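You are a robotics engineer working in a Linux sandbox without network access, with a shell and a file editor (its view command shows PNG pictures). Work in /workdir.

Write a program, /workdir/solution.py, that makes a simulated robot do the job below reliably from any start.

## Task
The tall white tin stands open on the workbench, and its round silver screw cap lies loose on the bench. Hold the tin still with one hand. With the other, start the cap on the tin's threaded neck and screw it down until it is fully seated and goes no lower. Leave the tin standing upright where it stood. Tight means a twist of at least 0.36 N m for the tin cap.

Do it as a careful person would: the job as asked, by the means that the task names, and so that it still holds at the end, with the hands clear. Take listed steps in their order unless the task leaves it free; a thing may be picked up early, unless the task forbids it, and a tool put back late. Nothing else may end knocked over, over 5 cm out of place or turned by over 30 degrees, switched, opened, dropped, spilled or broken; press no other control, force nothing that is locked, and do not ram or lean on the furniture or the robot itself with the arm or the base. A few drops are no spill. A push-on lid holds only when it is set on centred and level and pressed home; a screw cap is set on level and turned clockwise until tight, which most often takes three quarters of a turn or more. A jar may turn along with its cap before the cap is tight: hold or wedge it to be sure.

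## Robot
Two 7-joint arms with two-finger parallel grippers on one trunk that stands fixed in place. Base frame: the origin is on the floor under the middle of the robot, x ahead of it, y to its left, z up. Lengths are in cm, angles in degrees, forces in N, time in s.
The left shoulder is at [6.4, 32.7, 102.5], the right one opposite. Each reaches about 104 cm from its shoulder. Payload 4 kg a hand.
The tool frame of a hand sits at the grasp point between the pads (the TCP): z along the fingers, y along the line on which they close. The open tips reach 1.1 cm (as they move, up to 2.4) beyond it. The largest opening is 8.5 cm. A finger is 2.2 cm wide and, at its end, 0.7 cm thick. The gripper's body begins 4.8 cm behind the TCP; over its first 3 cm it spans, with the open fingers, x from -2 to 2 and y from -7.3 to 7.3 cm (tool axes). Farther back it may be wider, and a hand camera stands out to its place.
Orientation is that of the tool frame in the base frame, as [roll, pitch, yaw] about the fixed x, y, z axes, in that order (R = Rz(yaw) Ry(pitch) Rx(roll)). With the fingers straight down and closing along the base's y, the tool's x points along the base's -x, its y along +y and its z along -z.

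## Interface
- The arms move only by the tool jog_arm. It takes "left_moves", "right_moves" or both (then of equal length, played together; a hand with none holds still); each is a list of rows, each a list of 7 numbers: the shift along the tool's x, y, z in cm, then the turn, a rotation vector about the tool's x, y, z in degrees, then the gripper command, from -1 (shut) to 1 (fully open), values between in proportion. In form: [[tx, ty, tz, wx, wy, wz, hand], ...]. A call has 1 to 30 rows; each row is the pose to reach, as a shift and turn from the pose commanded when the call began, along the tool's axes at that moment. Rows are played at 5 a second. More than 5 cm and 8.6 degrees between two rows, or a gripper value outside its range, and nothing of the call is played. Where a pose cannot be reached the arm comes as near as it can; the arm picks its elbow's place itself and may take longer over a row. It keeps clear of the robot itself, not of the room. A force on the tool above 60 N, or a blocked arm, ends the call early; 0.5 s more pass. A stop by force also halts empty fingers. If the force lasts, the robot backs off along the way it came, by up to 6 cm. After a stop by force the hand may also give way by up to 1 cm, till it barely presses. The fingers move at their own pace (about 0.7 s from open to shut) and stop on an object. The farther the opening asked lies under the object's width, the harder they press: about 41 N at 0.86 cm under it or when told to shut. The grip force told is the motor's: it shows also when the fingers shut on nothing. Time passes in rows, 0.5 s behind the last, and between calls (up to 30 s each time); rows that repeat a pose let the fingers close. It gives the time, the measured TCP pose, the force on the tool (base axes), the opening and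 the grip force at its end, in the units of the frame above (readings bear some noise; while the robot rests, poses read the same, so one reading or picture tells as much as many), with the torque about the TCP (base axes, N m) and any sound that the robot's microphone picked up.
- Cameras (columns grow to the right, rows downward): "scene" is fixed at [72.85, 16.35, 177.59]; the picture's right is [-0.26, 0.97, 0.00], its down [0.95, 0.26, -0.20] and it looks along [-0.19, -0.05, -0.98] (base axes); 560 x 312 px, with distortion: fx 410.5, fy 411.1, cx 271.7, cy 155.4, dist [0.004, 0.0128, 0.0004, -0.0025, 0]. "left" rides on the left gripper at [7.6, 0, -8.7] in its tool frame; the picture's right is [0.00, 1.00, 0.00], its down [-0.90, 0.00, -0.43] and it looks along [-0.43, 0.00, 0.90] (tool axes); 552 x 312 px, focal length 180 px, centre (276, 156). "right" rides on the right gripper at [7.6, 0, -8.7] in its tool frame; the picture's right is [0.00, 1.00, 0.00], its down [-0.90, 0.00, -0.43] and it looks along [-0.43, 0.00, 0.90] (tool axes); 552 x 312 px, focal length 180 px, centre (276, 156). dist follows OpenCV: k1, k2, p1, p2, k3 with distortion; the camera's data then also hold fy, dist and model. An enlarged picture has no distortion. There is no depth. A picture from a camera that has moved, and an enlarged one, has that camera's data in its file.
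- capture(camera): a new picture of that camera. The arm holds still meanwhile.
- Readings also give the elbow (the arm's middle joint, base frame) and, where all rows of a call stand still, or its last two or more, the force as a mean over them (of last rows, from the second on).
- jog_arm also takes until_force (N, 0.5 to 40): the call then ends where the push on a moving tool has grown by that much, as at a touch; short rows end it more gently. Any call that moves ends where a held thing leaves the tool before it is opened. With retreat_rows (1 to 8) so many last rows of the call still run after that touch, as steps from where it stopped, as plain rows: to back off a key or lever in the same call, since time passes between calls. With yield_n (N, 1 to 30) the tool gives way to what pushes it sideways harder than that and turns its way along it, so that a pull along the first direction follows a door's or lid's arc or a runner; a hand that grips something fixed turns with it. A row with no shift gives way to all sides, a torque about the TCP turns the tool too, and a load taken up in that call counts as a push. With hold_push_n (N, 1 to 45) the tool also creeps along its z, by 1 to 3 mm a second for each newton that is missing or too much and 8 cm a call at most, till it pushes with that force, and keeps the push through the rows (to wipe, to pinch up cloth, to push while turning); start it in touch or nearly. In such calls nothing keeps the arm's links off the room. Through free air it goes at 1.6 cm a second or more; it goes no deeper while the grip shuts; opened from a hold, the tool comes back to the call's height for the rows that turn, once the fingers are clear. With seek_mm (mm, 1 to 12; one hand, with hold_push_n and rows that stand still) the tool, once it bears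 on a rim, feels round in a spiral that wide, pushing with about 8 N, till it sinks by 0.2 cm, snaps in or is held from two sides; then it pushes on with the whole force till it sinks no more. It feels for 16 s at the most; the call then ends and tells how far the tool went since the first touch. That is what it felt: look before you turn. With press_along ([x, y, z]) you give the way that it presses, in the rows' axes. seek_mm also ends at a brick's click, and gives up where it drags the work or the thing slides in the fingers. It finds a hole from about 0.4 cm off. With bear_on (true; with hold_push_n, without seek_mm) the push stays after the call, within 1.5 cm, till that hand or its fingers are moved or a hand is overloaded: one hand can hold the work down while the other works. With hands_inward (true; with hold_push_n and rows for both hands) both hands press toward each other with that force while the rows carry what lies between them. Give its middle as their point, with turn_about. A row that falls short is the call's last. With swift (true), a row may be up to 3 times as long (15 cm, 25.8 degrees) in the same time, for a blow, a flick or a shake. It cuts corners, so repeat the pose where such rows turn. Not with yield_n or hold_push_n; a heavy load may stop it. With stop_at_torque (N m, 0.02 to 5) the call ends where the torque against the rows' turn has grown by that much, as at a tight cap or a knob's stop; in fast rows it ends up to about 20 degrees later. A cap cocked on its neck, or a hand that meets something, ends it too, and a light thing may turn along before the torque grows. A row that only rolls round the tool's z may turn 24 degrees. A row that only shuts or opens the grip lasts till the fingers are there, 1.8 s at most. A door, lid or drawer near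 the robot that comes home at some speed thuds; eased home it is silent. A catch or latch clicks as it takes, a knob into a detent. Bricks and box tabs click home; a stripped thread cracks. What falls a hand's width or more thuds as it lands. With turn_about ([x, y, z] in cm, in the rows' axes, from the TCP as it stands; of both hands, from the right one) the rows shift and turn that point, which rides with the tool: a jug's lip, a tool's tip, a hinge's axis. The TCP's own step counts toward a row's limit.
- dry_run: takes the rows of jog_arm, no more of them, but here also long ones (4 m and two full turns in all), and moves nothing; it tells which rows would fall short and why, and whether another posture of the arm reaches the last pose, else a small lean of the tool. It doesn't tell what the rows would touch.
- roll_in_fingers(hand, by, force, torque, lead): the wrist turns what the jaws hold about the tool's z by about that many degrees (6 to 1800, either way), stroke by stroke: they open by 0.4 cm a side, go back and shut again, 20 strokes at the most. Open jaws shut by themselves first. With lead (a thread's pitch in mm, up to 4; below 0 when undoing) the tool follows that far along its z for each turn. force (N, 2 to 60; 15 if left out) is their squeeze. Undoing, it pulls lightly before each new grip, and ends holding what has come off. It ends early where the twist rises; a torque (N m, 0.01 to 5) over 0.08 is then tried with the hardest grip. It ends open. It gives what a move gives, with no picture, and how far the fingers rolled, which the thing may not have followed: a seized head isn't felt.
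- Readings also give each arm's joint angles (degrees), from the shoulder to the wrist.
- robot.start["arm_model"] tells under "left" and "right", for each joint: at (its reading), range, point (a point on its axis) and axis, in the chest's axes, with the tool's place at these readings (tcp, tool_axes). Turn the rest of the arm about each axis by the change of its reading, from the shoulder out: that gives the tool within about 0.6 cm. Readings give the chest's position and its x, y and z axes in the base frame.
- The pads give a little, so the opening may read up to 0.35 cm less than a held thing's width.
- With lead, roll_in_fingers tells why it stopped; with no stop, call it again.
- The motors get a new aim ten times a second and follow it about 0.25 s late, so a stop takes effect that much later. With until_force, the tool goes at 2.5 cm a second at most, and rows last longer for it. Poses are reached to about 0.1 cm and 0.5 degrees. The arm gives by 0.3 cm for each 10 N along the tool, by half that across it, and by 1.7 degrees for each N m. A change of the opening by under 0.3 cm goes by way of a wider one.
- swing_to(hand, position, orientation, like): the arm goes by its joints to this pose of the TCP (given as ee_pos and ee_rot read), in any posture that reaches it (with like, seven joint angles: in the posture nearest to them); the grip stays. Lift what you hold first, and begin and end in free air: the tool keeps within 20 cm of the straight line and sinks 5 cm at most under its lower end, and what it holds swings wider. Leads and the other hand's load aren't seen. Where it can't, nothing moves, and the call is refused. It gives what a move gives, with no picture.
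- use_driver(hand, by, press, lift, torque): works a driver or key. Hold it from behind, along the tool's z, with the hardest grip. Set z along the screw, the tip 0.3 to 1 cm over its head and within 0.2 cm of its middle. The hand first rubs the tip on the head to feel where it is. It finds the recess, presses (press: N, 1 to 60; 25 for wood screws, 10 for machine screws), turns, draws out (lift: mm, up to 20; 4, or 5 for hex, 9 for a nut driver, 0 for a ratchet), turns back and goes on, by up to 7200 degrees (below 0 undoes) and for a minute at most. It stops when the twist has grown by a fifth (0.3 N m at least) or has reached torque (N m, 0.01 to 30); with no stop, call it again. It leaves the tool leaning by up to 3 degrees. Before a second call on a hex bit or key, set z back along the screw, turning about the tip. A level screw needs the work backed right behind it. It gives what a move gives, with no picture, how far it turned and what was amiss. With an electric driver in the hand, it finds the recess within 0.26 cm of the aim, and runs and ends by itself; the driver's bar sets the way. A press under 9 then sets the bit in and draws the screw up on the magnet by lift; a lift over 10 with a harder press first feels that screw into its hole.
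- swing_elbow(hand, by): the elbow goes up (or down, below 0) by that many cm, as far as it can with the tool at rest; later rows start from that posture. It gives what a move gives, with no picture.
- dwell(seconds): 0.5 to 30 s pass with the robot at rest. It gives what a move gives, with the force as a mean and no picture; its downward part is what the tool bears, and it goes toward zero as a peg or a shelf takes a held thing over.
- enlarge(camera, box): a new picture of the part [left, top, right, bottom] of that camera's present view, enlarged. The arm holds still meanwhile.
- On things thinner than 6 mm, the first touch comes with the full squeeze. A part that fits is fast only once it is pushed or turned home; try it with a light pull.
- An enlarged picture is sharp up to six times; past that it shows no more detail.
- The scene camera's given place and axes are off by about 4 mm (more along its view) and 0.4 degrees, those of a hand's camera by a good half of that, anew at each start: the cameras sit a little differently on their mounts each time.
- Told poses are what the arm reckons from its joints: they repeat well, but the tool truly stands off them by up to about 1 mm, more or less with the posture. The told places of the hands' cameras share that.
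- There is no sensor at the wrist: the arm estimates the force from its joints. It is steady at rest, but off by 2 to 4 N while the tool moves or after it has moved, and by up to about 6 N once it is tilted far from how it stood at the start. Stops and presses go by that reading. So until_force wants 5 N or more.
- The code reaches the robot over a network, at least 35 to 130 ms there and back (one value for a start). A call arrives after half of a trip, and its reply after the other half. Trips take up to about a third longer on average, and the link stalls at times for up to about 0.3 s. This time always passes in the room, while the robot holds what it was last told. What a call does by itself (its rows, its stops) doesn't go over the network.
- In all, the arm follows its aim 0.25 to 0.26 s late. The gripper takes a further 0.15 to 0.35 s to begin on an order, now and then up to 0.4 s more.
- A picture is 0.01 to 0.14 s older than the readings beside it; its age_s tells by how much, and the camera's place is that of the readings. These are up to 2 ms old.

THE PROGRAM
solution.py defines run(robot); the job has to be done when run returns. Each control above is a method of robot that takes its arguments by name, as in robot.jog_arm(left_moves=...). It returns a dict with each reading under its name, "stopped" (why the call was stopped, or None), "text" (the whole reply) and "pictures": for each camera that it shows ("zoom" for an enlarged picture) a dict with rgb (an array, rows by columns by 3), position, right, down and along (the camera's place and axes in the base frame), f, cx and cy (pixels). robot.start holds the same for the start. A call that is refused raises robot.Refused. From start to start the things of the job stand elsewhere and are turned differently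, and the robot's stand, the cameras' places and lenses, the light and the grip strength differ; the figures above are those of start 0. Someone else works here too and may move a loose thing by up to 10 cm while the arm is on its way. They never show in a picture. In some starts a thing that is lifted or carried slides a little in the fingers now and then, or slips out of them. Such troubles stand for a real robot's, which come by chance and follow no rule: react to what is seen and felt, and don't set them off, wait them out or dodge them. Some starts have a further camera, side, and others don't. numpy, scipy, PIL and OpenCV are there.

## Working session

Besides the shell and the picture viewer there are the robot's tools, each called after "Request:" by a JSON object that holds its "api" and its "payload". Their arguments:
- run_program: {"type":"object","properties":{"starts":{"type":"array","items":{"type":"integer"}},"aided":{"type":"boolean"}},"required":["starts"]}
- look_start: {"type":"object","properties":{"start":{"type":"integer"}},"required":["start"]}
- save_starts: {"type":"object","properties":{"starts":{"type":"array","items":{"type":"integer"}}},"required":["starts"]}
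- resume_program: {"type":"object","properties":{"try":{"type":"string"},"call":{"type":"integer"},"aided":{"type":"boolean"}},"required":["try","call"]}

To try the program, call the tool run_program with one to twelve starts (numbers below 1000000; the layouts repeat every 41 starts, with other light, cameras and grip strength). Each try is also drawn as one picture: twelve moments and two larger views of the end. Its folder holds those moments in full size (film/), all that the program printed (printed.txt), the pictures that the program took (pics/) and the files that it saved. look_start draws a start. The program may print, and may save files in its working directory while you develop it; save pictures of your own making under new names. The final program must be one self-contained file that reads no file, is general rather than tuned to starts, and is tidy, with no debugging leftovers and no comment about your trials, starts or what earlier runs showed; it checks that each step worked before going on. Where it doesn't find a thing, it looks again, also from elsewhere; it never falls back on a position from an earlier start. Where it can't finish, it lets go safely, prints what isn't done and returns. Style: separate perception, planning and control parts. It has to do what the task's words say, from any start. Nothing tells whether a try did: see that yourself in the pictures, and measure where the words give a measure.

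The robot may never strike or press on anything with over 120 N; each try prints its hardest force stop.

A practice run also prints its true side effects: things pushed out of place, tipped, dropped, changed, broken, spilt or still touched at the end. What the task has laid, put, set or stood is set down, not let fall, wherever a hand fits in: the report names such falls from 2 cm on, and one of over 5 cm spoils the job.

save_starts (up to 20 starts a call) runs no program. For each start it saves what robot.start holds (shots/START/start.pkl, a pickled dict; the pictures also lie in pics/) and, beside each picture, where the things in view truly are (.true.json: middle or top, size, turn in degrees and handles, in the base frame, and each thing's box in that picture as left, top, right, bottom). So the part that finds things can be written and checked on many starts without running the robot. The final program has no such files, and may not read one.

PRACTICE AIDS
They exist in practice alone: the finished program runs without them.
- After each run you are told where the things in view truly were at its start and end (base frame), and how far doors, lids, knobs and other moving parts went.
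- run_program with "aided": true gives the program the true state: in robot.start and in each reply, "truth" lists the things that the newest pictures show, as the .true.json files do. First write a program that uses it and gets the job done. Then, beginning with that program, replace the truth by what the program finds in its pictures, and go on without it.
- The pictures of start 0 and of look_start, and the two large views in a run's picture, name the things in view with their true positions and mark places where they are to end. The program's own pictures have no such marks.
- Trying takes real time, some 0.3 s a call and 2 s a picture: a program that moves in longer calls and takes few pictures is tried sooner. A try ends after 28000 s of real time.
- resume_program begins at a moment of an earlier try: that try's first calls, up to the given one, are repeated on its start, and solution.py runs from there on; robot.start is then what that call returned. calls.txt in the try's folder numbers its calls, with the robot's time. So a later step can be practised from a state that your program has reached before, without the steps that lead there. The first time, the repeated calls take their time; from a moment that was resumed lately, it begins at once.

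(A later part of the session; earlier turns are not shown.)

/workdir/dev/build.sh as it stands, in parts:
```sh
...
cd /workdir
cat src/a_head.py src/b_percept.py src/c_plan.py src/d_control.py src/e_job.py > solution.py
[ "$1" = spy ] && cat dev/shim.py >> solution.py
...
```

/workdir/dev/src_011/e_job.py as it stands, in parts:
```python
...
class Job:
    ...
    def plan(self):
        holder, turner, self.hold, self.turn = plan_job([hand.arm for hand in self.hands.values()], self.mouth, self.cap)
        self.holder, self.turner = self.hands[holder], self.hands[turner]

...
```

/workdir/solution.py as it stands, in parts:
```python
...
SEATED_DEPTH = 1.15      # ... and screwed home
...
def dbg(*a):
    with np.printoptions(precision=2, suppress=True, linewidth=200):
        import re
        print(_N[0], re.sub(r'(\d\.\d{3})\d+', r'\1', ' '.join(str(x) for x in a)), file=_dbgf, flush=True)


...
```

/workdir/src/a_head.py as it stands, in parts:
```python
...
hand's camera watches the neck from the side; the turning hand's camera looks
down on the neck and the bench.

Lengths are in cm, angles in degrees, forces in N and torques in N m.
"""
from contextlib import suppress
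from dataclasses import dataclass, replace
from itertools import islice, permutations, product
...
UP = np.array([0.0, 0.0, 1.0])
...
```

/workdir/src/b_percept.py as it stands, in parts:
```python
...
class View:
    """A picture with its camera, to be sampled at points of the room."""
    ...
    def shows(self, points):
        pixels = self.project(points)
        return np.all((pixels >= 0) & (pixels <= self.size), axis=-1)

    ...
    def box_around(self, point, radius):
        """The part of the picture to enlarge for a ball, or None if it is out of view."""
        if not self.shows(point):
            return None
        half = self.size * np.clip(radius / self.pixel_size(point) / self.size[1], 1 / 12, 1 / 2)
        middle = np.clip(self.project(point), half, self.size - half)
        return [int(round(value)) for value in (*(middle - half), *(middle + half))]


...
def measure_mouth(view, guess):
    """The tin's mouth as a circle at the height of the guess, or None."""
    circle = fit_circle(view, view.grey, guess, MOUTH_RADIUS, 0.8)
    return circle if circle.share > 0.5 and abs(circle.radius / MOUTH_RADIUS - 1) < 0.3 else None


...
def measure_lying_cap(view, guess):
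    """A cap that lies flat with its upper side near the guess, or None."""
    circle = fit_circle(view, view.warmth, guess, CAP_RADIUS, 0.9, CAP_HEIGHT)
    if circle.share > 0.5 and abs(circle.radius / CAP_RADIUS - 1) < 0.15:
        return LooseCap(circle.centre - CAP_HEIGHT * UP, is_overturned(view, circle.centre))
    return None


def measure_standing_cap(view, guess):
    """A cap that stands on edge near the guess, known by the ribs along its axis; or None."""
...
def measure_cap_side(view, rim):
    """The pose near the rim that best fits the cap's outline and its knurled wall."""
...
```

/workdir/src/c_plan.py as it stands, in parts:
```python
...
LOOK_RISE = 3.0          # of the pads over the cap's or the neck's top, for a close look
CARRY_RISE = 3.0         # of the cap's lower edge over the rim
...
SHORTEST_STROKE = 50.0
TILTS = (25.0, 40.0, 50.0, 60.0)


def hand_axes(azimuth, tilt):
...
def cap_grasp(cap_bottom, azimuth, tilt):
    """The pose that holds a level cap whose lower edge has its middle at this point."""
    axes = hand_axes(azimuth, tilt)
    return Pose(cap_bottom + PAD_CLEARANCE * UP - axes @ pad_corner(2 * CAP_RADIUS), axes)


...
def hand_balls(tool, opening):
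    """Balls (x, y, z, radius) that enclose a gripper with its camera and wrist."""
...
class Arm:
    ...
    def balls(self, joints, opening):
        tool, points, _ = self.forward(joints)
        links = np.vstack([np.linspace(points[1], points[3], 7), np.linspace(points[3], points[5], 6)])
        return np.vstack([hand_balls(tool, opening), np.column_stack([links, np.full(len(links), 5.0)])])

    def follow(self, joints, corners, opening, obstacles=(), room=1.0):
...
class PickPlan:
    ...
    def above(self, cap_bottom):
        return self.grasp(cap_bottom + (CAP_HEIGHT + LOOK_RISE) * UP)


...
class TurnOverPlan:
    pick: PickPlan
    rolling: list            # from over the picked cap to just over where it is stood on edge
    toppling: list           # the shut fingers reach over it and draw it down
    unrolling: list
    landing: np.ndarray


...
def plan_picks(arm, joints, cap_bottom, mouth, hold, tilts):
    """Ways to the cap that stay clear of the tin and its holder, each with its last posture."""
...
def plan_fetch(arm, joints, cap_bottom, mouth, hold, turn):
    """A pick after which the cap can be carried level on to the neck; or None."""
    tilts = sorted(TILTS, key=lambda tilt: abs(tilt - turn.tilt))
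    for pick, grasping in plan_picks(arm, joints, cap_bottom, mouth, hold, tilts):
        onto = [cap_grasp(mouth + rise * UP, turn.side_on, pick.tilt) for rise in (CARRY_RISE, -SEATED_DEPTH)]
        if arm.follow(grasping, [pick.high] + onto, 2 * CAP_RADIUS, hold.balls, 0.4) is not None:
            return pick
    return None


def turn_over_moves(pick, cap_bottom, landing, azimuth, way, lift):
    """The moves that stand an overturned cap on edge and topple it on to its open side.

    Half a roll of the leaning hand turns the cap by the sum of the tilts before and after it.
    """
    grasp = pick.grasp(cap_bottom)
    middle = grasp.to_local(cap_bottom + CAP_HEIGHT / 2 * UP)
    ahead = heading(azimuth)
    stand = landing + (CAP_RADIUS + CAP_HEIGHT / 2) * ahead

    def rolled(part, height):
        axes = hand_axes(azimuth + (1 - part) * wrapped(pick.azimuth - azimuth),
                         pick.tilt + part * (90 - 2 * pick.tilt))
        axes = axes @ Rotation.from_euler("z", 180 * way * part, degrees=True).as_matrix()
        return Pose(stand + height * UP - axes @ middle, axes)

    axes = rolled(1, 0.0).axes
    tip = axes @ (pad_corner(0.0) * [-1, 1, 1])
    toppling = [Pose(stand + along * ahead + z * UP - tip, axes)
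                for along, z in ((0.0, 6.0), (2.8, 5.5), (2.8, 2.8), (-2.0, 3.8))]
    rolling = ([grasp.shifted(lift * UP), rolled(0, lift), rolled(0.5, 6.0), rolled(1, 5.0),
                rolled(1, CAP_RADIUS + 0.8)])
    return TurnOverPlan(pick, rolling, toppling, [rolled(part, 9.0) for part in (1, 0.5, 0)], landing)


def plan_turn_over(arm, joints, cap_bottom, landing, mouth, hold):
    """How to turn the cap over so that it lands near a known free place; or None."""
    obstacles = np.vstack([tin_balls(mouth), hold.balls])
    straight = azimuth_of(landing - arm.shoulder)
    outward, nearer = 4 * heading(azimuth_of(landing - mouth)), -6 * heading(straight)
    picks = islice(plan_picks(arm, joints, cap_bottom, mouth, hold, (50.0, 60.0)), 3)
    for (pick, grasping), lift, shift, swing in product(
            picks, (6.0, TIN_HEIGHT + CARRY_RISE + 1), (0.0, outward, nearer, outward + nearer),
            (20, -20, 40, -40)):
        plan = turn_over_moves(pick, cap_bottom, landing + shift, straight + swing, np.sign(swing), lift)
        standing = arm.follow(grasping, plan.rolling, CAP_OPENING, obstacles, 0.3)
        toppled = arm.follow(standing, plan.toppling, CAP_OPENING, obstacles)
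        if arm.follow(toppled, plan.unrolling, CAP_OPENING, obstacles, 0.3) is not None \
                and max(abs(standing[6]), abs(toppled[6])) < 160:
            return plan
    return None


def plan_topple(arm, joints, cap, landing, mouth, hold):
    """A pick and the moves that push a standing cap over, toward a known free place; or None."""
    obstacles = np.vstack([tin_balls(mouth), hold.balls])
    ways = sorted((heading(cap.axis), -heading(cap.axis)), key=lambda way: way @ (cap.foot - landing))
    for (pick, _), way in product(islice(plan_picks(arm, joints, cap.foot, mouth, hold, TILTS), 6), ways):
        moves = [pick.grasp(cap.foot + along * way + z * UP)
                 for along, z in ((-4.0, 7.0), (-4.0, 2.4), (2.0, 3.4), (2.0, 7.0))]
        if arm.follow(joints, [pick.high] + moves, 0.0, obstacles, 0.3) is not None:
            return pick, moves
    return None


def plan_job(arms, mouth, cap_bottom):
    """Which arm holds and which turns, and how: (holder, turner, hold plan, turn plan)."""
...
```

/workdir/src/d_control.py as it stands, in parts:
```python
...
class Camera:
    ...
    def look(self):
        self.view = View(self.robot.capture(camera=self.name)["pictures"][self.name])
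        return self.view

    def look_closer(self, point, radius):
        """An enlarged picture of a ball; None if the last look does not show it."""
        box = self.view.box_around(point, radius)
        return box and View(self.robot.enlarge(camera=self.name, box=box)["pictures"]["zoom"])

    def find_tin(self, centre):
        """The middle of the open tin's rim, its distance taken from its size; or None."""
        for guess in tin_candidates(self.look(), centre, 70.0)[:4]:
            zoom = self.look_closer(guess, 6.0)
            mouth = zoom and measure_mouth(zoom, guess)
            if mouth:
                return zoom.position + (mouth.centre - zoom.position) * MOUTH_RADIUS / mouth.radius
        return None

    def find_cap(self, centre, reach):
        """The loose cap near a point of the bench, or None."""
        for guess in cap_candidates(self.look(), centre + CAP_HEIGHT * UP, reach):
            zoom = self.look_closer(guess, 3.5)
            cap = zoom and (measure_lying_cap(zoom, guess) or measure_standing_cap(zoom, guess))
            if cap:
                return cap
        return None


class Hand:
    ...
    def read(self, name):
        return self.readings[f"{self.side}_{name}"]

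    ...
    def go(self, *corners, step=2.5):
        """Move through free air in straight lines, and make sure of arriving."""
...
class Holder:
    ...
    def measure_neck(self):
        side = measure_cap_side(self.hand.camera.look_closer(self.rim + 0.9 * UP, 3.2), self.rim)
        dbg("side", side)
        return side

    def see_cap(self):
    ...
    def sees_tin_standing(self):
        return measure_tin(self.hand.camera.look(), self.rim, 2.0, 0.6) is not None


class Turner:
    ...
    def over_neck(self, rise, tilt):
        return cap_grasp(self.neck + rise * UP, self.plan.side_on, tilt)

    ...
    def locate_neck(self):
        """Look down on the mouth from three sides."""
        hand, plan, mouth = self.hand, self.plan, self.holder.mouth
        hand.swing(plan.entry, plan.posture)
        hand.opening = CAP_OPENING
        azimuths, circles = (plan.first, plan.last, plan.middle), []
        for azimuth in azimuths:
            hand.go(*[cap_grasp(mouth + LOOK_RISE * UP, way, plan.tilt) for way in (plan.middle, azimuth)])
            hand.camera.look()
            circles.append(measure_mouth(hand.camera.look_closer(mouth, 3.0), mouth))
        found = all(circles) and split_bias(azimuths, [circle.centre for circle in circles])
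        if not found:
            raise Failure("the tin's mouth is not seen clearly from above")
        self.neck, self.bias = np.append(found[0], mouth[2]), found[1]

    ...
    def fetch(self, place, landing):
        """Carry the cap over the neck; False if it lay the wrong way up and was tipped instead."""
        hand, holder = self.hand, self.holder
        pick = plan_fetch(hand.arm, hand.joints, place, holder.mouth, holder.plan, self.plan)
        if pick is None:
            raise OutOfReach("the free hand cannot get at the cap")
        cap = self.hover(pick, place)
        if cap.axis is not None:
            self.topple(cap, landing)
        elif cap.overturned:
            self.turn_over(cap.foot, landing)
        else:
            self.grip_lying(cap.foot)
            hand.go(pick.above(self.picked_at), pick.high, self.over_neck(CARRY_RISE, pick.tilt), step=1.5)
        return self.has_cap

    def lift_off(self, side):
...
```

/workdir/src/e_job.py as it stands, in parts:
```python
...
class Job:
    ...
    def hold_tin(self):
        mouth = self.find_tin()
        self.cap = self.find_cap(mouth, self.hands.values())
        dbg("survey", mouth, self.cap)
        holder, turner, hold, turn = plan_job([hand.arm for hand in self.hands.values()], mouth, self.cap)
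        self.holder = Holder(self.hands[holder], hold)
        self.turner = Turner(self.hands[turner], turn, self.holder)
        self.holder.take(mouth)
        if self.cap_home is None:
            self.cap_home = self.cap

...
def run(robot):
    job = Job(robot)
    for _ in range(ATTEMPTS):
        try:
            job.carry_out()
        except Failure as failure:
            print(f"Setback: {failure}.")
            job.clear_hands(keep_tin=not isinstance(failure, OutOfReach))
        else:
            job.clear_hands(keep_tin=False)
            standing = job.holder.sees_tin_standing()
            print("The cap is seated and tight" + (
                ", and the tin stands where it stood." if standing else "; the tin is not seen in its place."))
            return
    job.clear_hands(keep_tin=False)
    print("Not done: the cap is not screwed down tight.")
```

Request:
{"api": "run_program", "payload": {"starts": [3,13,19,22,25,31], "aided": true}}

```text
start 3: the program ran to its end; ended at 298 s after 149 calls; force stops 0; side effects: none; picture: runs/023_start3/film.png
truly, at the start (base frame, cm): mould release tin middle [71.1, -8.1, 86.1], turned -45.0 degrees
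truly, at the end (base frame, cm): mould release tin middle [71.0, -8.1, 86.1], turned -46.0 degrees; tin cap middle [71.0, -8.1, 94.1], turned -63.0 degrees; good bin middle [70.7, 36.8, 81.0], turned -43.0 degrees; reject bin middle [61.5, 46.0, 81.0], turned -45.0 degrees; raw component middle [97.6, 25.1, 78.7], turned -38.0 degrees; ink pad middle [89.4, 39.3, 78.8], turned -45.0 degrees; batch card middle [100.4, -10.6, 78.0], turned -42.0 degrees; raw component middle [101.3, 21.5, 78.7], turned -44.0 degrees
truly, parts that move: first near bristle tips slides from 0 (shut) to 28 (open) mm: -0 at the start, -0 to -0 on the way, -0 at the end; second near bristle tips slides from 0 (shut) to 28 (open) mm: -0 at the start, -0 to -0 on the way, -0 at the end; first near bristle tuft turns from 0 (shut) to 50 (open) degrees: 0 at the start, 0 to 0 on the way, 0 at the end; second near bristle tuft turns from 0 (shut) to 50 (open) degrees: -0 at the start, -0 to -0 on the way, -0 at the end; first left bristle tuft turns from 0 (shut) to 50 (open) degrees: 0 at the start, 0 to 0 on the way, 0 at the end; first left bristle tips slides from 0 (shut) to 28 (open) mm: -0 at the start, -0 to -0 on the way, -0 at the end
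EXTRA 40
would screw down
The cap is seated and tight, and the tin stands where it stood.

start 13: the program ran to its end; ended at 286 s after 144 calls; force stops 0; side effects: none; picture: runs/023_start13/film.png
truly, at the start (base frame, cm): mould release tin middle [71.1, -1.0, 86.1], turned -45.0 degrees
truly, at the end (base frame, cm): mould release tin middle [71.1, -1.0, 86.1], turned -46.0 degrees; tin cap middle [71.1, -1.0, 94.1], turned -7.0 degrees; good bin middle [70.7, 43.9, 81.0], turned -43.0 degrees; reject bin middle [61.5, 53.1, 81.0], turned -45.0 degrees; raw component middle [97.6, 32.2, 78.7], turned -38.0 degrees; ink pad middle [89.4, 46.3, 78.8], turned -45.0 degrees; batch card middle [100.4, -3.5, 78.0], turned -42.0 degrees; raw component middle [101.3, 28.5, 78.7], turned -44.0 degrees
truly, parts that move: first near bristle tips slides from 0 (shut) to 28 (open) mm: -0 at the start, -0 to -0 on the way, -0 at the end; second near bristle tips slides from 0 (shut) to 28 (open) mm: -0 at the start, -0 to -0 on the way, -0 at the end; first near bristle tuft turns from 0 (shut) to 50 (open) degrees: 0 at the start, 0 to 0 on the way, 0 at the end; second near bristle tuft turns from 0 (shut) to 50 (open) degrees: -0 at the start, -0 to -0 on the way, -0 at the end; first left bristle tuft turns from 0 (shut) to 50 (open) degrees: 0 at the start, 0 to 0 on the way, 0 at the end; first left bristle tips slides from 0 (shut) to 28 (open) mm: -0 at the start, -0 to -0 on the way, -0 at the end
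EXTRA 25
would screw down
The cap is seated and tight, and the tin stands where it stood.

start 19: the program ran to its end; ended at 294 s after 158 calls; force stops 0; side effects: none; picture: runs/023_start19/film.png
truly, at the start (base frame, cm): mould release tin middle [67.5, 2.5, 86.1], turned -45.0 degrees
truly, at the end (base frame, cm): mould release tin middle [67.5, 2.4, 86.1], turned -46.0 degrees; tin cap middle [67.5, 2.4, 94.1], turned -6.0 degrees; good bin middle [67.2, 47.4, 81.0], turned -43.0 degrees; reject bin middle [58.0, 56.6, 81.0], turned -45.0 degrees; raw component middle [94.1, 35.7, 78.7], turned -38.0 degrees; batch card middle [96.9, 0.0, 78.0], turned -42.0 degrees; ink pad middle [85.9, 49.8, 78.8], turned -45.0 degrees
truly, parts that move: first near bristle tips slides from 0 (shut) to 28 (open) mm: -0 at the start, -0 to -0 on the way, -0 at the end; second near bristle tips slides from 0 (shut) to 28 (open) mm: -0 at the start, -0 to -0 on the way, -0 at the end; first near bristle tuft turns from 0 (shut) to 50 (open) degrees: 0 at the start, 0 to 0 on the way, 0 at the end; second near bristle tuft turns from 0 (shut) to 50 (open) degrees: -0 at the start, -0 to -0 on the way, -0 at the end; first left bristle tuft turns from 0 (shut) to 50 (open) degrees: 0 at the start, 0 to 0 on the way, 0 at the end; first left bristle tips slides from 0 (shut) to 28 (open) mm: -0 at the start, -0 to -0 on the way, -0 at the end
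EXTRA -25
would screw down
The cap is seated and tight, and the tin stands where it stood.

start 22: the program ran to its end; ended at 368 s after 195 calls; force stops 0; side effects: none; picture: runs/023_start22/film.png
truly, at the start (base frame, cm): mould release tin middle [67.5, 16.6, 86.1], turned -45.0 degrees
truly, at the end (base frame, cm): mould release tin middle [67.5, 16.6, 86.1], turned -41.0 degrees; tin cap middle [67.5, 16.6, 94.1], turned -3.0 degrees; good bin middle [67.2, 61.5, 81.0], turned -43.0 degrees; reject bin middle [58.0, 70.7, 81.0], turned -45.0 degrees
truly, parts that move: first near bristle tips slides from 0 (shut) to 28 (open) mm: -0 at the start, -0 to -0 on the way, -0 at the end; second near bristle tips slides from 0 (shut) to 28 (open) mm: -0 at the start, -0 to -0 on the way, -0 at the end; first near bristle tuft turns from 0 (shut) to 50 (open) degrees: 0 at the start, 0 to 0 on the way, 0 at the end; second near bristle tuft turns from 0 (shut) to 50 (open) degrees: -0 at the start, -0 to -0 on the way, -0 at the end; first left bristle tuft turns from 0 (shut) to 50 (open) degrees: 0 at the start, 0 to 0 on the way, 0 at the end; first left bristle tips slides from 0 (shut) to 28 (open) mm: -0 at the start, -0 to -0 on the way, -0 at the end; near nipper jaw turns from 0 (shut) to 7 (open) degrees: 7 at the start, 7 to 7 on the way, 7 at the end
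EXTRA -25
Setback: stopped in row 8 (right hand): the held thing left the tool; the commanded pose is now the measured one.
Setback: stopped in row 11 (right hand): the held thing left the tool; the commanded pose is now the measured one.
would screw down
The cap is seated and tight, and the tin stands where it stood.

start 25: the program ran to its end; ended at 284 s after 145 calls; force stops 0; side effects: none; picture: runs/023_start25/film.png
truly, at the start (base frame, cm): mould release tin middle [74.6, 2.5, 86.1], turned -45.0 degrees
truly, at the end (base frame, cm): mould release tin middle [74.7, 2.5, 86.1], turned -48.0 degrees; tin cap middle [74.7, 2.5, 94.1], turned -31.0 degrees; good bin middle [74.2, 47.4, 81.0], turned -43.0 degrees; reject bin middle [65.0, 56.6, 81.0], turned -45.0 degrees; raw component middle [101.2, 35.7, 78.7], turned -38.0 degrees; batch card middle [103.9, 0.0, 78.0], turned -42.0 degrees; ink pad middle [92.9, 49.9, 78.8], turned -45.0 degrees
truly, parts that move: second near bristle tips slides from 0 (shut) to 28 (open) mm: -0 at the start, -0 to -0 on the way, -0 at the end; second near bristle tuft turns from 0 (shut) to 50 (open) degrees: -0 at the start, -0 to -0 on the way, -0 at the end
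EXTRA 10
would screw down
The cap is seated and tight, and the tin stands where it stood.

start 31: the program ran to its end; ended at 299 s after 150 calls; force stops 0; side effects: none; picture: runs/023_start31/film.png
truly, at the start (base frame, cm): mould release tin middle [67.5, 16.6, 86.1], turned -45.0 degrees
truly, at the end (base frame, cm): mould release tin middle [67.5, 16.5, 86.1], turned -40.0 degrees; tin cap middle [67.5, 16.5, 94.1], turned -21.0 degrees; good bin middle [67.2, 61.5, 81.0], turned -43.0 degrees; reject bin middle [58.0, 70.7, 81.0], turned -45.0 degrees
truly, parts that move: first near bristle tips slides from 0 (shut) to 28 (open) mm: -0 at the start, -0 to -0 on the way, -0 at the end; second near bristle tips slides from 0 (shut) to 28 (open) mm: -0 at the start, -0 to -0 on the way, -0 at the end; first near bristle tuft turns from 0 (shut) to 50 (open) degrees: 0 at the start, 0 to 0 on the way, 0 at the end; second near bristle tuft turns from 0 (shut) to 50 (open) degrees: -0 at the start, -0 to -0 on the way, -0 at the end; first left bristle tuft turns from 0 (shut) to 50 (open) degrees: 0 at the start, 0 to 0 on the way, 0 at the end; first left bristle tips slides from 0 (shut) to 28 (open) mm: -0 at the start, -0 to -0 on the way, -0 at the end
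EXTRA 25
would screw down
The cap is seated and tight, and the tin stands where it stood.
```

```bash
cd /workdir && for s in 3 13 19 22 25 31; do echo == $s; grep -E "standing|hover|ring" runs/023_start$s/dbg.txt | sed -E 's/LooseCap\(foot=array//; s/np\.//g' | cut -c1-150; python3 - <<E
import re
spy=open('runs/023_start$s/spy.txt').read().split('\n')
last=None;out=[]
for l in spy:
    m=re.search(r"\('tin c', \[(.*?)\], (\S+), (\d+)\)",l)
    if m and float(m.group(1).split(',')[2])<80.2:
        k=(m.group(3), round(float(m.group(1).split(',')[0])), round(float(m.group(1).split(',')[1])))
        if k!=last: out.append((l.split()[0],m.groups())); last=k
print(out)
E
done; grep -B1 "held thing left" runs/023_start22/spy.txt | cut -c1-300
```

```text
== 3
4 ring 1.019 0.959
33 ring 3.919 4.088
33 hover [ 82.15 -20.32  77.98] ([ 82.18, -19.72,  77.98]), overturned=False_, axis=None)
56 standing 0.128 132 [114.92   4.8   79.98]
57 standing 0.456 72 [ 84.37 -19.55  79.98]
64 standing 0.373 72 [ 84.92 -19.1   79.98]
64 hover [ 84.37 -19.55  77.98] ([ 84.92, -19.1 ,  77.98]), overturned=False, axis=72)
78 ring 39.292 0.264
85 ring 47.140 6.349
85 hover [ 83.84 -22.17  77.98] ([ 84.07, -21.55,  77.98]), overturned=True_, axis=None)
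90 ring 59.400 4.654
90 hover [ 83.86 -21.55  77.98] ([ 84.04, -21.54,  77.98]), overturned=True_, axis=None)
115 ring 1.197 1.206
122 ring 4.363 3.703
122 hover [ 83.14 -20.69  77.98] ([ 83.34, -20.1 ,  77.98]), overturned=False_, axis=None)
[('7', ('82.0, -19.8, 78.7', '-45.0', '0')), ('42', ('84.5, -19.1, 80.0', '160.0', '90')), ('44', ('84.7, -19.2, 80.0', '160.0', '90')), ('68', ('83.9, -21.6, 78.7', '133.0', '180')), ('98', ('84.5, -19.1, 80.0', '-60.0', '90')), ('100', ('84.6, -19.2, 80.0', '-60.0', '90')), ('103', ('83.2, -20.1, 78.7', '-86.0', '0'))]
== 13
4 ring 1.214 1.085
32 ring 4.086 2.308
32 hover [ 82.65 -12.38  78.24] ([ 82.13, -12.37,  78.24]), overturned=False_, axis=None)
55 standing 0.120 126 [115.97  13.22  80.24]
56 standing 0.426 60 [ 85.92 -10.78  80.24]
63 standing 0.357 60 [ 85.42 -10.78  80.24]
63 hover [ 85.92 -10.78  78.24] ([ 85.42, -10.78,  78.24]), overturned=False, axis=60)
77 ring 48.160 0.682
84 ring 34.297 5.391
84 hover [ 83.72 -12.78  78.24] ([ 83.18, -12.71,  78.24]), overturned=True_, axis=None)
89 ring 60.178 3.832
89 hover [ 83.19 -13.03  78.24] ([ 83.16, -12.69,  78.24]), overturned=True_, axis=None)
114 ring 1.625 1.007
121 ring 7.116 3.986
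121 hover [ 84.68 -12.    78.24] ([ 84.2 , -12.02,  78.24]), overturned=False_, axis=None)
[('7', ('82.0, -12.7, 78.7', '-45.0', '0')), ('41', ('84.9, -10.9, 80.0', '151.0', '90')), ('67', ('83.1, -13.0, 78.7', '106.0', '180')), ('97', ('84.9, -10.7, 80.0', '-54.0', '90')), ('98', ('84.8, -10.7, 80.0', '-54.0', '91')), ('99', ('85.2, -11.3, 80.0', '-54.0', '90')), ('102', ('84.1, -12.3, 78.7', '-30.0', '0'))]
== 19
4 ring 2.838 1.700
34 ring 2.248 3.618
34 hover [ 79.06 -10.11  78.03] ([78.83, -9.06, 78.03]), overturned=False_, axis=None)
37 ring 3.178 3.892
37 hover [78.57 -9.12 78.03] ([78.81, -9.1 , 78.03]), overturned=False_, axis=None)
60 standing 0.111 126 [112.44  15.21  80.03]
61 standing 0.457 12 [81.69 -9.19 80.03]
68 standing 0.388 12 [81.44 -8.24 80.03]
68 hover [81.69 -9.19 78.03] ([81.44, -8.24, 78.03]), overturned=False, axis=12)
71 standing 0.375 12 [81.44 -8.39 80.03]
71 hover [81.19 -8.29 78.03] ([81.44, -8.39, 78.03]), overturned=False, axis=12)
85 ring 54.031 1.190
92 ring 55.307 6.648
92 hover [79.15 -9.89 78.03] ([78.9 , -8.92, 78.03]), overturned=True_, axis=None)
95 ring 45.106 6.598
95 hover [78.65 -8.97 78.03] ([78.89, -8.88, 78.03]), overturned=True_, axis=None)
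100 ring 58.208 5.996
100 hover [78.63 -8.94 78.03] ([78.94, -8.88, 78.03]), overturned=True_, axis=None)
125 ring 1.730 1.599
132 ring 3.482 5.171
132 hover [ 80.3  -10.12  78.03] ([80.07, -9.18, 78.03]), overturned=False_, axis=None)
135 ring 5.442 3.780
135 hover [79.82 -9.24 78.03] ([80.07, -9.13, 78.03]), overturned=False_, axis=None)
[('7', ('78.5, -9.2, 78.7', '-45.0', '0')), ('46', ('81.1, -8.4, 80.0', '103.0', '90')), ('47', ('81.1, -8.4, 80.0', '103.0', '89')), ('75', ('78.6, -9.0, 78.7', '75.0', '180')), ('108', ('81.2, -8.5, 80.0', '-53.0', '90')), ('113', ('79.8, -9.3, 78.7', '-27.0', '0'))]
== 22
4 ring 1.498 1.167
34 ring 3.265 4.063
34 hover [78.86  4.58 78.1 ] ([78.41,  4.72, 78.1 ]), overturned=False_, axis=None)
57 standing 0.470 24 [80.94  6.75 80.1 ]
64 standing 0.369 24 [80.59  6.7  80.1 ]
64 hover [80.94  6.75 78.1 ] ([80.59,  6.7 , 78.1 ]), overturned=False, axis=24)
78 ring 76.163 1.312
85 ring 35.372 6.410
85 hover [78.61  5.66 78.1 ] ([78.2 ,  5.86, 78.1 ]), overturned=True_, axis=None)
90 ring 52.566 4.833
90 hover [78.25  5.98 78.1 ] ([78.18,  5.84, 78.1 ]), overturned=True_, axis=None)
115 ring 1.532 1.022
122 ring 3.456 4.599
122 hover [79.69  5.32 78.1 ] ([79.28,  5.48, 78.1 ]), overturned=False_, axis=None)
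139 ring 1.186 1.032
146 ring 6.263 5.759
146 hover [80.21  5.   78.1 ] ([79.78,  5.17, 78.1 ]), overturned=False_, axis=None)
163 ring 1.563 1.044
170 ring 3.743 4.184
170 hover [82.73  5.46 78.1 ] ([82.28,  5.62, 78.1 ]), overturned=False_, axis=None)
[('8', ('78.5, 4.9, 78.7', '-45.0', '0')), ('43', ('80.6, 6.7, 80.0', '113.0', '90')), ('45', ('80.5, 6.9, 80.0', '113.0', '90')), ('68', ('78.3, 6.0, 78.7', '86.0', '180')), ('98', ('80.6, 6.6, 80.0', '-42.0', '90')), ('100', ('80.1, 7.1, 80.0', '-42.0', '90')), ('103', ('79.3, 5.7, 78.7', '-21.0', '0')), ('128', ('79.8, 5.4, 78.7', '-23.0', '0')), ('152', ('82.3, 5.8, 78.7', '-30.0', '0'))]
== 25
4 ring 1.654 1.928
32 ring 3.136 2.073
32 hover [86.31 -9.24 77.9 ] ([85.41, -9.3 , 77.9 ]), overturned=False_, axis=None)
55 standing 0.384 48 [88.91 -7.53 79.9 ]
62 standing 0.376 48 [88.26 -7.73 79.9 ]
62 hover [88.91 -7.53 77.9 ] ([88.26, -7.73, 77.9 ]), overturned=False, axis=48)
76 ring 36.979 2.988
83 ring 73.538 4.331
83 hover [87.38 -9.57 77.9 ] ([86.64, -9.67, 77.9 ]), overturned=True_, axis=None)
88 ring 73.230 2.758
88 hover [86.79 -9.57 77.9 ] ([86.67, -9.64, 77.9 ]), overturned=True_, axis=None)
113 ring 2.315 1.777
120 ring 3.794 2.338
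120 hover [87.74 -8.72 77.9 ] ([86.98, -8.8 , 77.9 ]), overturned=False_, axis=None)
[('7', ('85.6, -9.2, 78.7', '-45.0', '0')), ('41', ('88.4, -7.7, 80.0', '137.0', '90')), ('66', ('86.8, -9.5, 78.7', '110.0', '180')), ('96', ('88.5, -7.6, 80.0', '-54.0', '91')), ('98', ('88.2, -7.4, 80.0', '-54.0', '90')), ('101', ('87.1, -8.7, 78.7', '-56.0', '0'))]
== 31
4 ring 1.447 1.435
34 ring 4.548 3.825
34 hover [78.29  5.43 77.76] ([78.45,  4.63, 77.76]), overturned=False_, axis=None)
57 standing 0.389 72 [79.49  8.09 79.76]
64 standing 0.345 72 [80.04  7.14 79.76]
64 hover [79.49  8.09 77.76] ([80.04,  7.14, 77.76]), overturned=False, axis=72)
67 standing 0.352 72 [80.03  7.15 79.76]
67 hover [80.08  7.5  77.76] ([80.03,  7.15, 77.76]), overturned=False, axis=72)
81 ring 49.317 1.105
88 ring 62.534 6.070
88 hover [78.11  5.56 77.76] ([78.38,  4.71, 77.76]), overturned=True_, axis=None)
93 ring 55.947 4.751
93 hover [78.43  5.06 77.76] ([78.43,  4.73, 77.76]), overturned=True_, axis=None)
118 ring 1.551 1.478
125 ring 3.620 4.115
125 hover [78.67  6.78 77.76] ([78.93,  5.88, 77.76]), overturned=False_, axis=None)
[('7', ('78.5, 4.9, 78.7', '-45.0', '0')), ('43', ('80.1, 7.4, 80.0', '162.0', '90')), ('71', ('78.4, 5.1, 78.7', '118.0', '180')), ('101', ('80.0, 7.4, 80.0', '-42.0', '91')), ('103', ('80.0, 7.3, 80.0', '-42.0', '88')), ('106', ('79.0, 6.2, 78.7', '-42.0', '0'))]
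127 jog_arm {} right 254.1 [78.72, 5.25, 80.51] [180.0, -39.9, 27.4] 3.97 [27.9, 61.2, 0.5, 64.7, -0.9, 14.2, 0.4] [-1.2, -0.3, -0.8] [('mould', [67.4, 16.6, 86.1], -41.0, 0), ('tin c', [79.3, 5.7, 78.8], -21.0, 0)] []
128 jog_arm {} right 256.2 [78.94, 5.24, 90.17] [-180.0, -40.1, 27.4] 0.0 [27.8, 53.9, 0.5, 61.4, -0.7, 24.6, 0.3] [-0.9, 0.2, -0.3] [('mould', [67.4, 16.6, 86.1], -41.0, 0), ('tin c', [79.8, 5.4, 78.7], -23.0, 0)] ['stopped in row 8 (right hand): the held thing left the tool; the commanded pose is 
--
151 jog_arm {} right 292.1 [79.25, 5.03, 80.56] [179.9, -40.0, 26.8] 3.97 [28.3, 61.6, 1.6, 63.8, -2.5, 14.6, 1.0] [-1.9, -0.7, 0.2] [('mould', [67.4, 16.6, 86.1], -41.0, 0), ('tin c', [79.8, 5.4, 78.8], -23.0, 0)] []
152 jog_arm {} right 294.8 [79.47, 4.83, 94.64] [179.9, -39.9, 26.8] 0.0 [28.1, 51.7, 2.0, 57.1, -2.0, 31.3, 0.7] [-1.4, 0.1, -1.5] [('mould', [67.4, 16.6, 86.1], -41.0, 0), ('tin c', [82.3, 5.8, 78.7], -30.0, 0)] ['stopped in row 11 (right hand): the held thing left the tool; the commanded pose is 
```

```bash
cd /workdir && rm -rf dev/src_023 && cp -r src dev/src_023 && python3 - <<'E'
import re
def edit(p, pairs):
    s=open(p).read()
    for a,b in pairs:
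        assert s.count(a)==1,(p,a,s.count(a))
        s=s.replace(a,b)
    s=re.sub(r'^ *dbg\(.*\)\n','',s,flags=re.M)
    open(p,'w').write(s)

edit('src/a_head.py',[('''down on the neck and the bench.

''','''down on the neck and the bench.

The parts: perception (what pictures show), planning (poses and postures),
control (moves that check themselves) and the job (steps and their repetition).

''')])
edit('src/b_percept.py',[
('''        """The part of the picture to enlarge for a ball, or None if it is out of view."""
        if not self.shows(point):
            return None
''','''        """The part of the picture to enlarge for a ball."""
'''),
])
edit('src/c_plan.py',[])
edit('src/d_control.py',[
('''        """An enlarged picture of a ball; None if the last look does not show it."""
        box = self.view.box_around(point, radius)
        return box and View(self.robot.enlarge(camera=self.name, box=box)["pictures"]["zoom"])
''','''        """An enlarged picture of a ball, taken from the place of the last look."""
        box = self.view.box_around(point, radius)
        return View(self.robot.enlarge(camera=self.name, box=box)["pictures"]["zoom"])
'''),
('mouth = zoom and measure_mouth(zoom, guess)','mouth = measure_mouth(zoom, guess)'),
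('cap = zoom and (measure_lying_cap(zoom, guess) or measure_standing_cap(zoom, guess))','cap = measure_lying_cap(zoom, guess) or measure_standing_cap(zoom, guess)'),
('''        side = measure_cap_side(self.hand.camera.look_closer(self.rim + 0.9 * UP, 3.2), self.rim)
        dbg("side", side)
        return side
''','''        return measure_cap_side(self.hand.camera.look_closer(self.rim + 0.9 * UP, 3.2), self.rim)
'''),
])
edit('src/e_job.py',[])
E
bash dev/build.sh; grep -n "dbg" solution.py; awk 'length>104{print FILENAME": "FNR": "length}' src/*.py; python3 -m pyflakes solution.py 2>&1 | head; python3 - <<'E'
import ast,re
src=open('/workdir/solution.py').read()
t=ast.parse(src)
names=[]
for n in ast.walk(t):
    if isinstance(n,(ast.FunctionDef,ast.ClassDef)): names.append(n.name)
    if isinstance(n,ast.Assign):
        for x in n.targets:
            if isinstance(x,ast.Name) and x.id.isupper(): names.append(x.id)
            if isinstance(x,ast.Attribute): names.append(x.attr)
    if isinstance(n,ast.AnnAssign): names.append(n.target.id)
    if isinstance(n,(ast.Import,ast.ImportFrom)): names+= [a.asname or a.name for a in n.names]
for n in sorted(set(names)):
    c=len(re.findall(r'\b'+n+r'\b',src))
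    if c<2: print('unused',n)
E
grep -n "\.landing" solution.py
```

```text
1356 solution.py
src/c_plan.py: 122: 105
src/c_plan.py: 253: 110
src/c_plan.py: 293: 105
src/c_plan.py: 306: 106
src/d_control.py: 257: 107
src/d_control.py: 337: 107
src/e_job.py: 49: 106
src/e_job.py: 127: 111
python3.13: No module named pyflakes
```

```bash
cd /workdir && python3 - <<'E'
def edit(p, pairs):
    s=open(p).read()
    for a,b in pairs:
        assert s.count(a)==1,(p,a,s.count(a))
        s=s.replace(a,b)
    open(p,'w').write(s)
edit('src/c_plan.py',[
('''        return np.vstack([hand_balls(tool, opening), np.column_stack([links, np.full(len(links), 5.0)])])
''','''        return np.vstack([hand_balls(tool, opening), np.insert(links, 3, LINK_RADIUS, axis=1)])
'''),
('''TILTS = (25.0, 40.0, 50.0, 60.0)
''','''TILTS = (25.0, 40.0, 50.0, 60.0)
LINK_RADIUS = 5.0
'''),
('''        onto = [cap_grasp(mouth + rise * UP, turn.side_on, pick.tilt) for rise in (CARRY_RISE, -SEATED_DEPTH)]
''','''        onto = [cap_grasp(mouth + rise * UP, turn.side_on, pick.tilt)
                for rise in (CARRY_RISE, -SEATED_DEPTH)]
'''),
('''    unrolling: list
    landing: np.ndarray
''','''    unrolling: list
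'''),
('''    return TurnOverPlan(pick, rolling, toppling, [rolled(part, 9.0) for part in (1, 0.5, 0)], landing)
''','''    return TurnOverPlan(pick, rolling, toppling, [rolled(part, 9.0) for part in (1, 0.5, 0)])
'''),
('''        plan = turn_over_moves(pick, cap_bottom, landing + shift, straight + swing, np.sign(swing), lift)
''','''        plan = turn_over_moves(pick, cap_bottom, landing + shift, straight + swing,
                               np.sign(swing), lift)
'''),
('''    for (pick, _), way in product(islice(plan_picks(arm, joints, cap.foot, mouth, hold, TILTS), 6), ways):
''','''    picks = islice(plan_picks(arm, joints, cap.foot, mouth, hold, TILTS), 6)
    for (pick, _), way in product(picks, ways):
'''),
])
edit('src/d_control.py',[
('''            hand.go(*[cap_grasp(mouth + LOOK_RISE * UP, way, plan.tilt) for way in (plan.middle, azimuth)])
''','''            hand.go(*[cap_grasp(mouth + LOOK_RISE * UP, way, plan.tilt)
                      for way in (plan.middle, azimuth)])
'''),
('''            hand.go(pick.above(self.picked_at), pick.high, self.over_neck(CARRY_RISE, pick.tilt), step=1.5)
''','''            hand.go(pick.above(self.picked_at), pick.high, self.over_neck(CARRY_RISE, pick.tilt),
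                    step=1.5)
'''),
])
edit('src/e_job.py',[
('''        holder, turner, hold, turn = plan_job([hand.arm for hand in self.hands.values()], mouth, self.cap)
''','''        arms = [hand.arm for hand in self.hands.values()]
        holder, turner, hold, turn = plan_job(arms, mouth, self.cap)
'''),
('''            standing = job.holder.sees_tin_standing()
            print("The cap is seated and tight" + (
                ", and the tin stands where it stood." if standing else "; the tin is not seen in its place."))
''','''            if job.holder.sees_tin_standing():
                print("The cap is seated and tight, and the tin stands where it stood.")
            else:
                print("The cap is seated and tight, but the tin is not seen standing in its place.")
'''),
])
E
bash dev/build.sh; awk 'length>104{print FILENAME": "FNR": "length}' src/*.py; grep -n -i -E "truth|open\(|start [0-9]|trial|debug" solution.py; cp solution.py dev/solution_024.py
```

```text
1363 solution.py
238:        trials = (through(random.choice(len(edge), 3, replace=False))[2] for _ in range(120))
239:        on_circle = max(trials, key=np.sum)
353:    def seen(channel, local, trials):
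354:        turns = Rotation.from_euler("x", trials[:, 2:], degrees=True).as_matrix()
355:        middles = np.insert(trials[:, :2], 0, 0.0, axis=1)
359:    def border(edges, blur, local, outward, trials):
360:        line = seen(cv2.GaussianBlur(edges, (0, 0), 5 * blur * per_mm), local, trials)
361:        inside, outside = (seen(knurl, local + way * outward, trials) for way in (-0.2, 0.17))
366:        trials = best + step * np.array(list(product(*[range(-n, n + 1) for n in counts])))
367:        scores = (border(level_edges, step[1], foot, -UP, trials)
368:                  + border(level_edges, step[1], top, UP, trials)
369:                  + 0.7 * border(upright_edges, step[0], flanks, sideways, trials))
370:        best, step, counts = trials[scores.argmax()], step / 2, (3, 3, 3)
```

Request:
{"api": "run_program", "payload": {"starts": [40,35,36,37,38,39,150,213,377,1004,5021,77777]}}

```text
start 40: the program ran to its end; ended at 232 s after 136 calls; force stops 0; side effects: none; picture: runs/024_start40/film.png
truly, at the start (base frame, cm): mould release tin middle [71.1, 6.0, 86.1], turned -45.0 degrees
truly, at the end (base frame, cm): mould release tin middle [71.1, 5.9, 86.1], turned -46.0 degrees; tin cap middle [71.1, 5.9, 93.8], turned 68.0 degrees; good bin middle [70.7, 50.9, 81.0], turned -43.0 degrees; reject bin middle [61.5, 60.1, 81.0], turned -45.0 degrees; raw component middle [97.6, 39.3, 78.7], turned -38.0 degrees
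truly, parts that move: first near bristle tips slides from 0 (shut) to 28 (open) mm: -0 at the start, -0 to -0 on the way, -0 at the end; second near bristle tips slides from 0 (shut) to 28 (open) mm: -0 at the start, -0 to -0 on the way, -0 at the end; first near bristle tuft turns from 0 (shut) to 50 (open) degrees: 0 at the start, 0 to 0 on the way, 0 at the end; second near bristle tuft turns from 0 (shut) to 50 (open) degrees: -0 at the start, -0 to -0 on the way, -0 at the end; first left bristle tips slides from 0 (shut) to 28 (open) mm: -0 at the start, -0 to -0 on the way, -0 at the end
The cap is seated and tight, and the tin stands where it stood.

start 35: the program ran to its end; ended at 216 s after 134 calls; force stops 0; side effects: none; picture: runs/024_start35/film.png
truly, at the start (base frame, cm): mould release tin middle [71.1, 13.1, 86.1], turned -45.0 degrees
truly, at the end (base frame, cm): mould release tin middle [71.1, 13.1, 86.1], turned -43.0 degrees; tin cap middle [71.1, 13.1, 93.8], turned 69.0 degrees; good bin middle [70.7, 58.0, 81.0], turned -43.0 degrees; reject bin middle [61.5, 67.2, 81.0], turned -45.0 degrees
truly, parts that move: first near bristle tips slides from 0 (shut) to 28 (open) mm: -0 at the start, -0 to -0 on the way, -0 at the end; second near bristle tips slides from 0 (shut) to 28 (open) mm: -0 at the start, -0 to -0 on the way, -0 at the end; first near bristle tuft turns from 0 (shut) to 50 (open) degrees: 0 at the start, 0 to 0 on the way, 0 at the end; second near bristle tuft turns from 0 (shut) to 50 (open) degrees: -0 at the start, -0 to -0 on the way, -0 at the end
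The cap is seated and tight, and the tin stands where it stood.

start 36: the program ran to its end; ended at 223 s after 144 calls; force stops 0; side effects: none; picture: runs/024_start36/film.png
truly, at the start (base frame, cm): mould release tin middle [71.1, -8.1, 86.1], turned -45.0 degrees
truly, at the end (base frame, cm): mould release tin middle [71.0, -7.9, 86.1], turned -56.0 degrees; tin cap middle [71.0, -7.9, 93.8], turned 57.0 degrees; good bin middle [70.7, 36.8, 81.0], turned -43.0 degrees; reject bin middle [61.5, 46.0, 81.0], turned -45.0 degrees; raw component middle [97.6, 25.1, 78.7], turned -38.0 degrees; ink pad middle [89.4, 39.3, 78.8], turned -45.0 degrees; raw component middle [101.3, 21.5, 78.7], turned -44.0 degrees; batch card middle [100.4, -10.6, 78.0], turned -42.0 degrees
The cap is seated and tight, and the tin stands where it stood.

start 37: the program ran to its end; ended at 215 s after 132 calls; force stops 0; side effects: none; picture: runs/024_start37/film.png
truly, at the start (base frame, cm): mould release tin middle [67.5, 9.6, 86.1], turned -45.0 degrees
truly, at the end (base frame, cm): mould release tin middle [67.5, 9.5, 86.1], turned -47.0 degrees; tin cap middle [67.5, 9.5, 93.8], turned 69.0 degrees; good bin middle [67.2, 54.5, 81.0], turned -43.0 degrees; reject bin middle [58.0, 63.7, 81.0], turned -45.0 degrees; batch card middle [96.9, 7.1, 78.0], turned -42.0 degrees; raw component middle [94.1, 42.8, 78.7], turned -38.0 degrees
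truly, parts that move: first near bristle tips slides from 0 (shut) to 28 (open) mm: -0 at the start, -0 to -0 on the way, -0 at the end; second near bristle tips slides from 0 (shut) to 28 (open) mm: -0 at the start, -0 to -0 on the way, -0 at the end; first near bristle tuft turns from 0 (shut) to 50 (open) degrees: 0 at the start, 0 to 0 on the way, 0 at the end; second near bristle tuft turns from 0 (shut) to 50 (open) degrees: -0 at the start, -0 to -0 on the way, -0 at the end
The cap is seated and tight, and the tin stands where it stood.

start 38: the program ran to its end; ended at 336 s after 197 calls; force stops 0; side effects: none; picture: runs/024_start38/film.png
truly, at the start (base frame, cm): mould release tin middle [64.0, -1.1, 86.1], turned -45.0 degrees
truly, at the end (base frame, cm): mould release tin middle [64.0, -1.0, 86.1], turned -46.0 degrees; tin cap middle [64.0, -1.0, 93.8], turned 10.0 degrees; good bin middle [63.6, 43.8, 81.0], turned -43.0 degrees; reject bin middle [54.4, 53.0, 81.0], turned -45.0 degrees; raw component middle [90.6, 32.2, 78.7], turned -38.0 degrees; ink pad middle [82.4, 46.3, 78.8], turned -45.0 degrees; batch card middle [93.3, -3.5, 78.0], turned -42.0 degrees; raw component middle [94.3, 28.5, 78.7], turned -44.0 degrees
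Setback: stopped in row 10 (right hand): the held thing left the tool; the commanded pose is now the measured one.
The cap is seated and tight, and the tin stands where it stood.

start 39: the program ran to its end; ended at 222 s after 134 calls; force stops 0; side effects: none; picture: runs/024_start39/film.png
truly, at the start (base frame, cm): mould release tin middle [64.0, -1.0, 86.1], turned -45.0 degrees; tin cap middle [75.0, -12.7, 78.7], turned -45.0 degrees
truly, at the end (base frame, cm): mould release tin middle [64.0, -1.1, 86.1], turned -56.0 degrees; tin cap middle [64.0, -1.1, 93.8], turned 54.0 degrees; good bin middle [63.6, 43.9, 81.0], turned -43.0 degrees; reject bin middle [54.4, 53.1, 81.0], turned -45.0 degrees; raw component middle [90.6, 32.2, 78.7], turned -38.0 degrees; ink pad middle [82.3, 46.3, 78.8], turned -45.0 degrees; batch card middle [93.3, -3.5, 78.0], turned -42.0 degrees; raw component middle [94.2, 28.5, 78.7], turned -44.0 degrees
truly, parts that move: first near bristle tips slides from 0 (shut) to 28 (open) mm: -0 at the start, -0 to -0 on the way, -0 at the end; second near bristle tips slides from 0 (shut) to 28 (open) mm: -0 at the start, -0 to -0 on the way, -0 at the end; first near bristle tuft turns from 0 (shut) to 50 (open) degrees: 0 at the start, 0 to 0 on the way, 0 at the end; second near bristle tuft turns from 0 (shut) to 50 (open) degrees: -0 at the start, -0 to -0 on the way, -0 at the end
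The cap is seated and tight, and the tin stands where it stood.

start 150: the program ran to its end; ended at 224 s after 136 calls; force stops 0; side effects: none; picture: runs/024_start150/film.png
truly, at the start (base frame, cm): mould release tin middle [74.6, 2.5, 86.1], turned -45.0 degrees
truly, at the end (base frame, cm): mould release tin middle [74.5, 2.4, 86.1], turned -49.0 degrees; tin cap middle [74.5, 2.4, 93.8], turned 68.0 degrees; good bin middle [74.2, 47.4, 81.0], turned -43.0 degrees; reject bin middle [65.1, 56.6, 81.0], turned -45.0 degrees; raw component middle [101.2, 35.7, 78.7], turned -38.0 degrees
truly, parts that move: second near bristle tips slides from 0 (shut) to 28 (open) mm: -0 at the start, -0 to -0 on the way, -0 at the end; second near bristle tuft turns from 0 (shut) to 50 (open) degrees: -0 at the start, -0 to -0 on the way, -0 at the end
The cap is seated and tight, and the tin stands where it stood.

start 213: the program ran to its end; ended at 221 s after 138 calls; force stops 0; side effects: none; picture: runs/024_start213/film.png
truly, at the start (base frame, cm): mould release tin middle [67.5, 9.6, 86.1], turned -45.0 degrees
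truly, at the end (base frame, cm): mould release tin middle [67.5, 9.5, 86.1], turned -46.0 degrees; tin cap middle [67.5, 9.5, 93.8], turned 66.0 degrees; good bin middle [67.2, 54.5, 81.0], turned -43.0 degrees; reject bin middle [58.0, 63.7, 81.0], turned -45.0 degrees
truly, parts that move: first near bristle tips slides from 0 (shut) to 28 (open) mm: -0 at the start, -0 to -0 on the way, -0 at the end; second near bristle tips slides from 0 (shut) to 28 (open) mm: -0 at the start, -0 to -0 on the way, -0 at the end; first near bristle tuft turns from 0 (shut) to 50 (open) degrees: 0 at the start, 0 to 0 on the way, 0 at the end; second near bristle tuft turns from 0 (shut) to 50 (open) degrees: -0 at the start, -0 to -0 on the way, -0 at the end
The cap is seated and tight, and the tin stands where it stood.

start 377: the program ran to its end; ended at 223 s after 133 calls; force stops 0; side effects: none; picture: runs/024_start377/film.png
truly, at the start (base frame, cm): mould release tin middle [67.5, 9.6, 86.1], turned -45.0 degrees
truly, at the end (base frame, cm): mould release tin middle [67.5, 9.6, 86.1], turned -46.0 degrees; tin cap middle [67.5, 9.6, 93.8], turned 69.0 degrees; good bin middle [67.2, 54.5, 81.0], turned -43.0 degrees; reject bin middle [58.0, 63.7, 81.0], turned -45.0 degrees
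truly, parts that move: first near bristle tips slides from 0 (shut) to 28 (open) mm: -0 at the start, -0 to -0 on the way, -0 at the end; second near bristle tips slides from 0 (shut) to 28 (open) mm: -0 at the start, -0 to -0 on the way, -0 at the end; first near bristle tuft turns from 0 (shut) to 50 (open) degrees: 0 at the start, 0 to 0 on the way, 0 at the end; second near bristle tuft turns from 0 (shut) to 50 (open) degrees: -0 at the start, -0 to -0 on the way, -0 at the end
The cap is seated and tight, and the tin stands where it stood.

start 1004: the program ran to its end; ended at 224 s after 136 calls; force stops 0; side effects: none; picture: runs/024_start1004/film.png
truly, at the start (base frame, cm): mould release tin middle [71.1, 13.1, 86.1], turned -45.0 degrees
truly, at the end (base frame, cm): mould release tin middle [71.1, 13.1, 86.1], turned -43.0 degrees; tin cap middle [71.1, 13.1, 93.8], turned 69.0 degrees; good bin middle [70.7, 58.0, 81.0], turned -43.0 degrees; reject bin middle [61.5, 67.2, 81.0], turned -45.0 degrees
truly, parts that move: first near bristle tips slides from 0 (shut) to 28 (open) mm: -0 at the start, -0 to -0 on the way, -0 at the end; second near bristle tips slides from 0 (shut) to 28 (open) mm: -0 at the start, -0 to -0 on the way, -0 at the end; first near bristle tuft turns from 0 (shut) to 50 (open) degrees: 0 at the start, 0 to 0 on the way, 0 at the end; second near bristle tuft turns from 0 (shut) to 50 (open) degrees: -0 at the start, -0 to -0 on the way, -0 at the end
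The cap is seated and tight, and the tin stands where it stood.

start 5021: the program ran to its end; ended at 234 s after 135 calls; force stops 0; side effects: none; picture: runs/024_start5021/film.png
truly, at the start (base frame, cm): mould release tin middle [67.5, 2.5, 86.1], turned -45.0 degrees
truly, at the end (base frame, cm): mould release tin middle [67.4, 2.4, 86.1], turned -51.0 degrees; tin cap middle [67.4, 2.4, 93.8], turned 64.0 degrees; good bin middle [67.2, 47.4, 81.0], turned -43.0 degrees; reject bin middle [58.0, 56.6, 81.0], turned -45.0 degrees; raw component middle [94.1, 35.7, 78.7], turned -38.0 degrees; ink pad middle [85.9, 49.8, 78.8], turned -45.0 degrees; batch card middle [96.9, 0.0, 78.0], turned -42.0 degrees
The cap is seated and tight, and the tin stands where it stood.

start 77777: the program ran to its end; ended at 217 s after 136 calls; force stops 0; side effects: none; picture: runs/024_start77777/film.png
truly, at the start (base frame, cm): mould release tin middle [71.1, 13.1, 86.1], turned -45.0 degrees
truly, at the end (base frame, cm): mould release tin middle [71.1, 13.0, 86.1], turned -43.0 degrees; tin cap middle [71.1, 13.0, 93.8], turned 70.0 degrees; good bin middle [70.7, 58.0, 81.0], turned -43.0 degrees; reject bin middle [61.5, 67.2, 81.0], turned -45.0 degrees
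truly, parts that move: first near bristle tips slides from 0 (shut) to 28 (open) mm: -0 at the start, -0 to -0 on the way, -0 at the end; second near bristle tips slides from 0 (shut) to 28 (open) mm: -0 at the start, -0 to -0 on the way, -0 at the end; first near bristle tuft turns from 0 (shut) to 50 (open) degrees: 0 at the start, 0 to 0 on the way, 0 at the end; second near bristle tuft turns from 0 (shut) to 50 (open) degrees: -0 at the start, -0 to -0 on the way, -0 at the end
The cap is seated and tight, and the tin stands where it stood.
```

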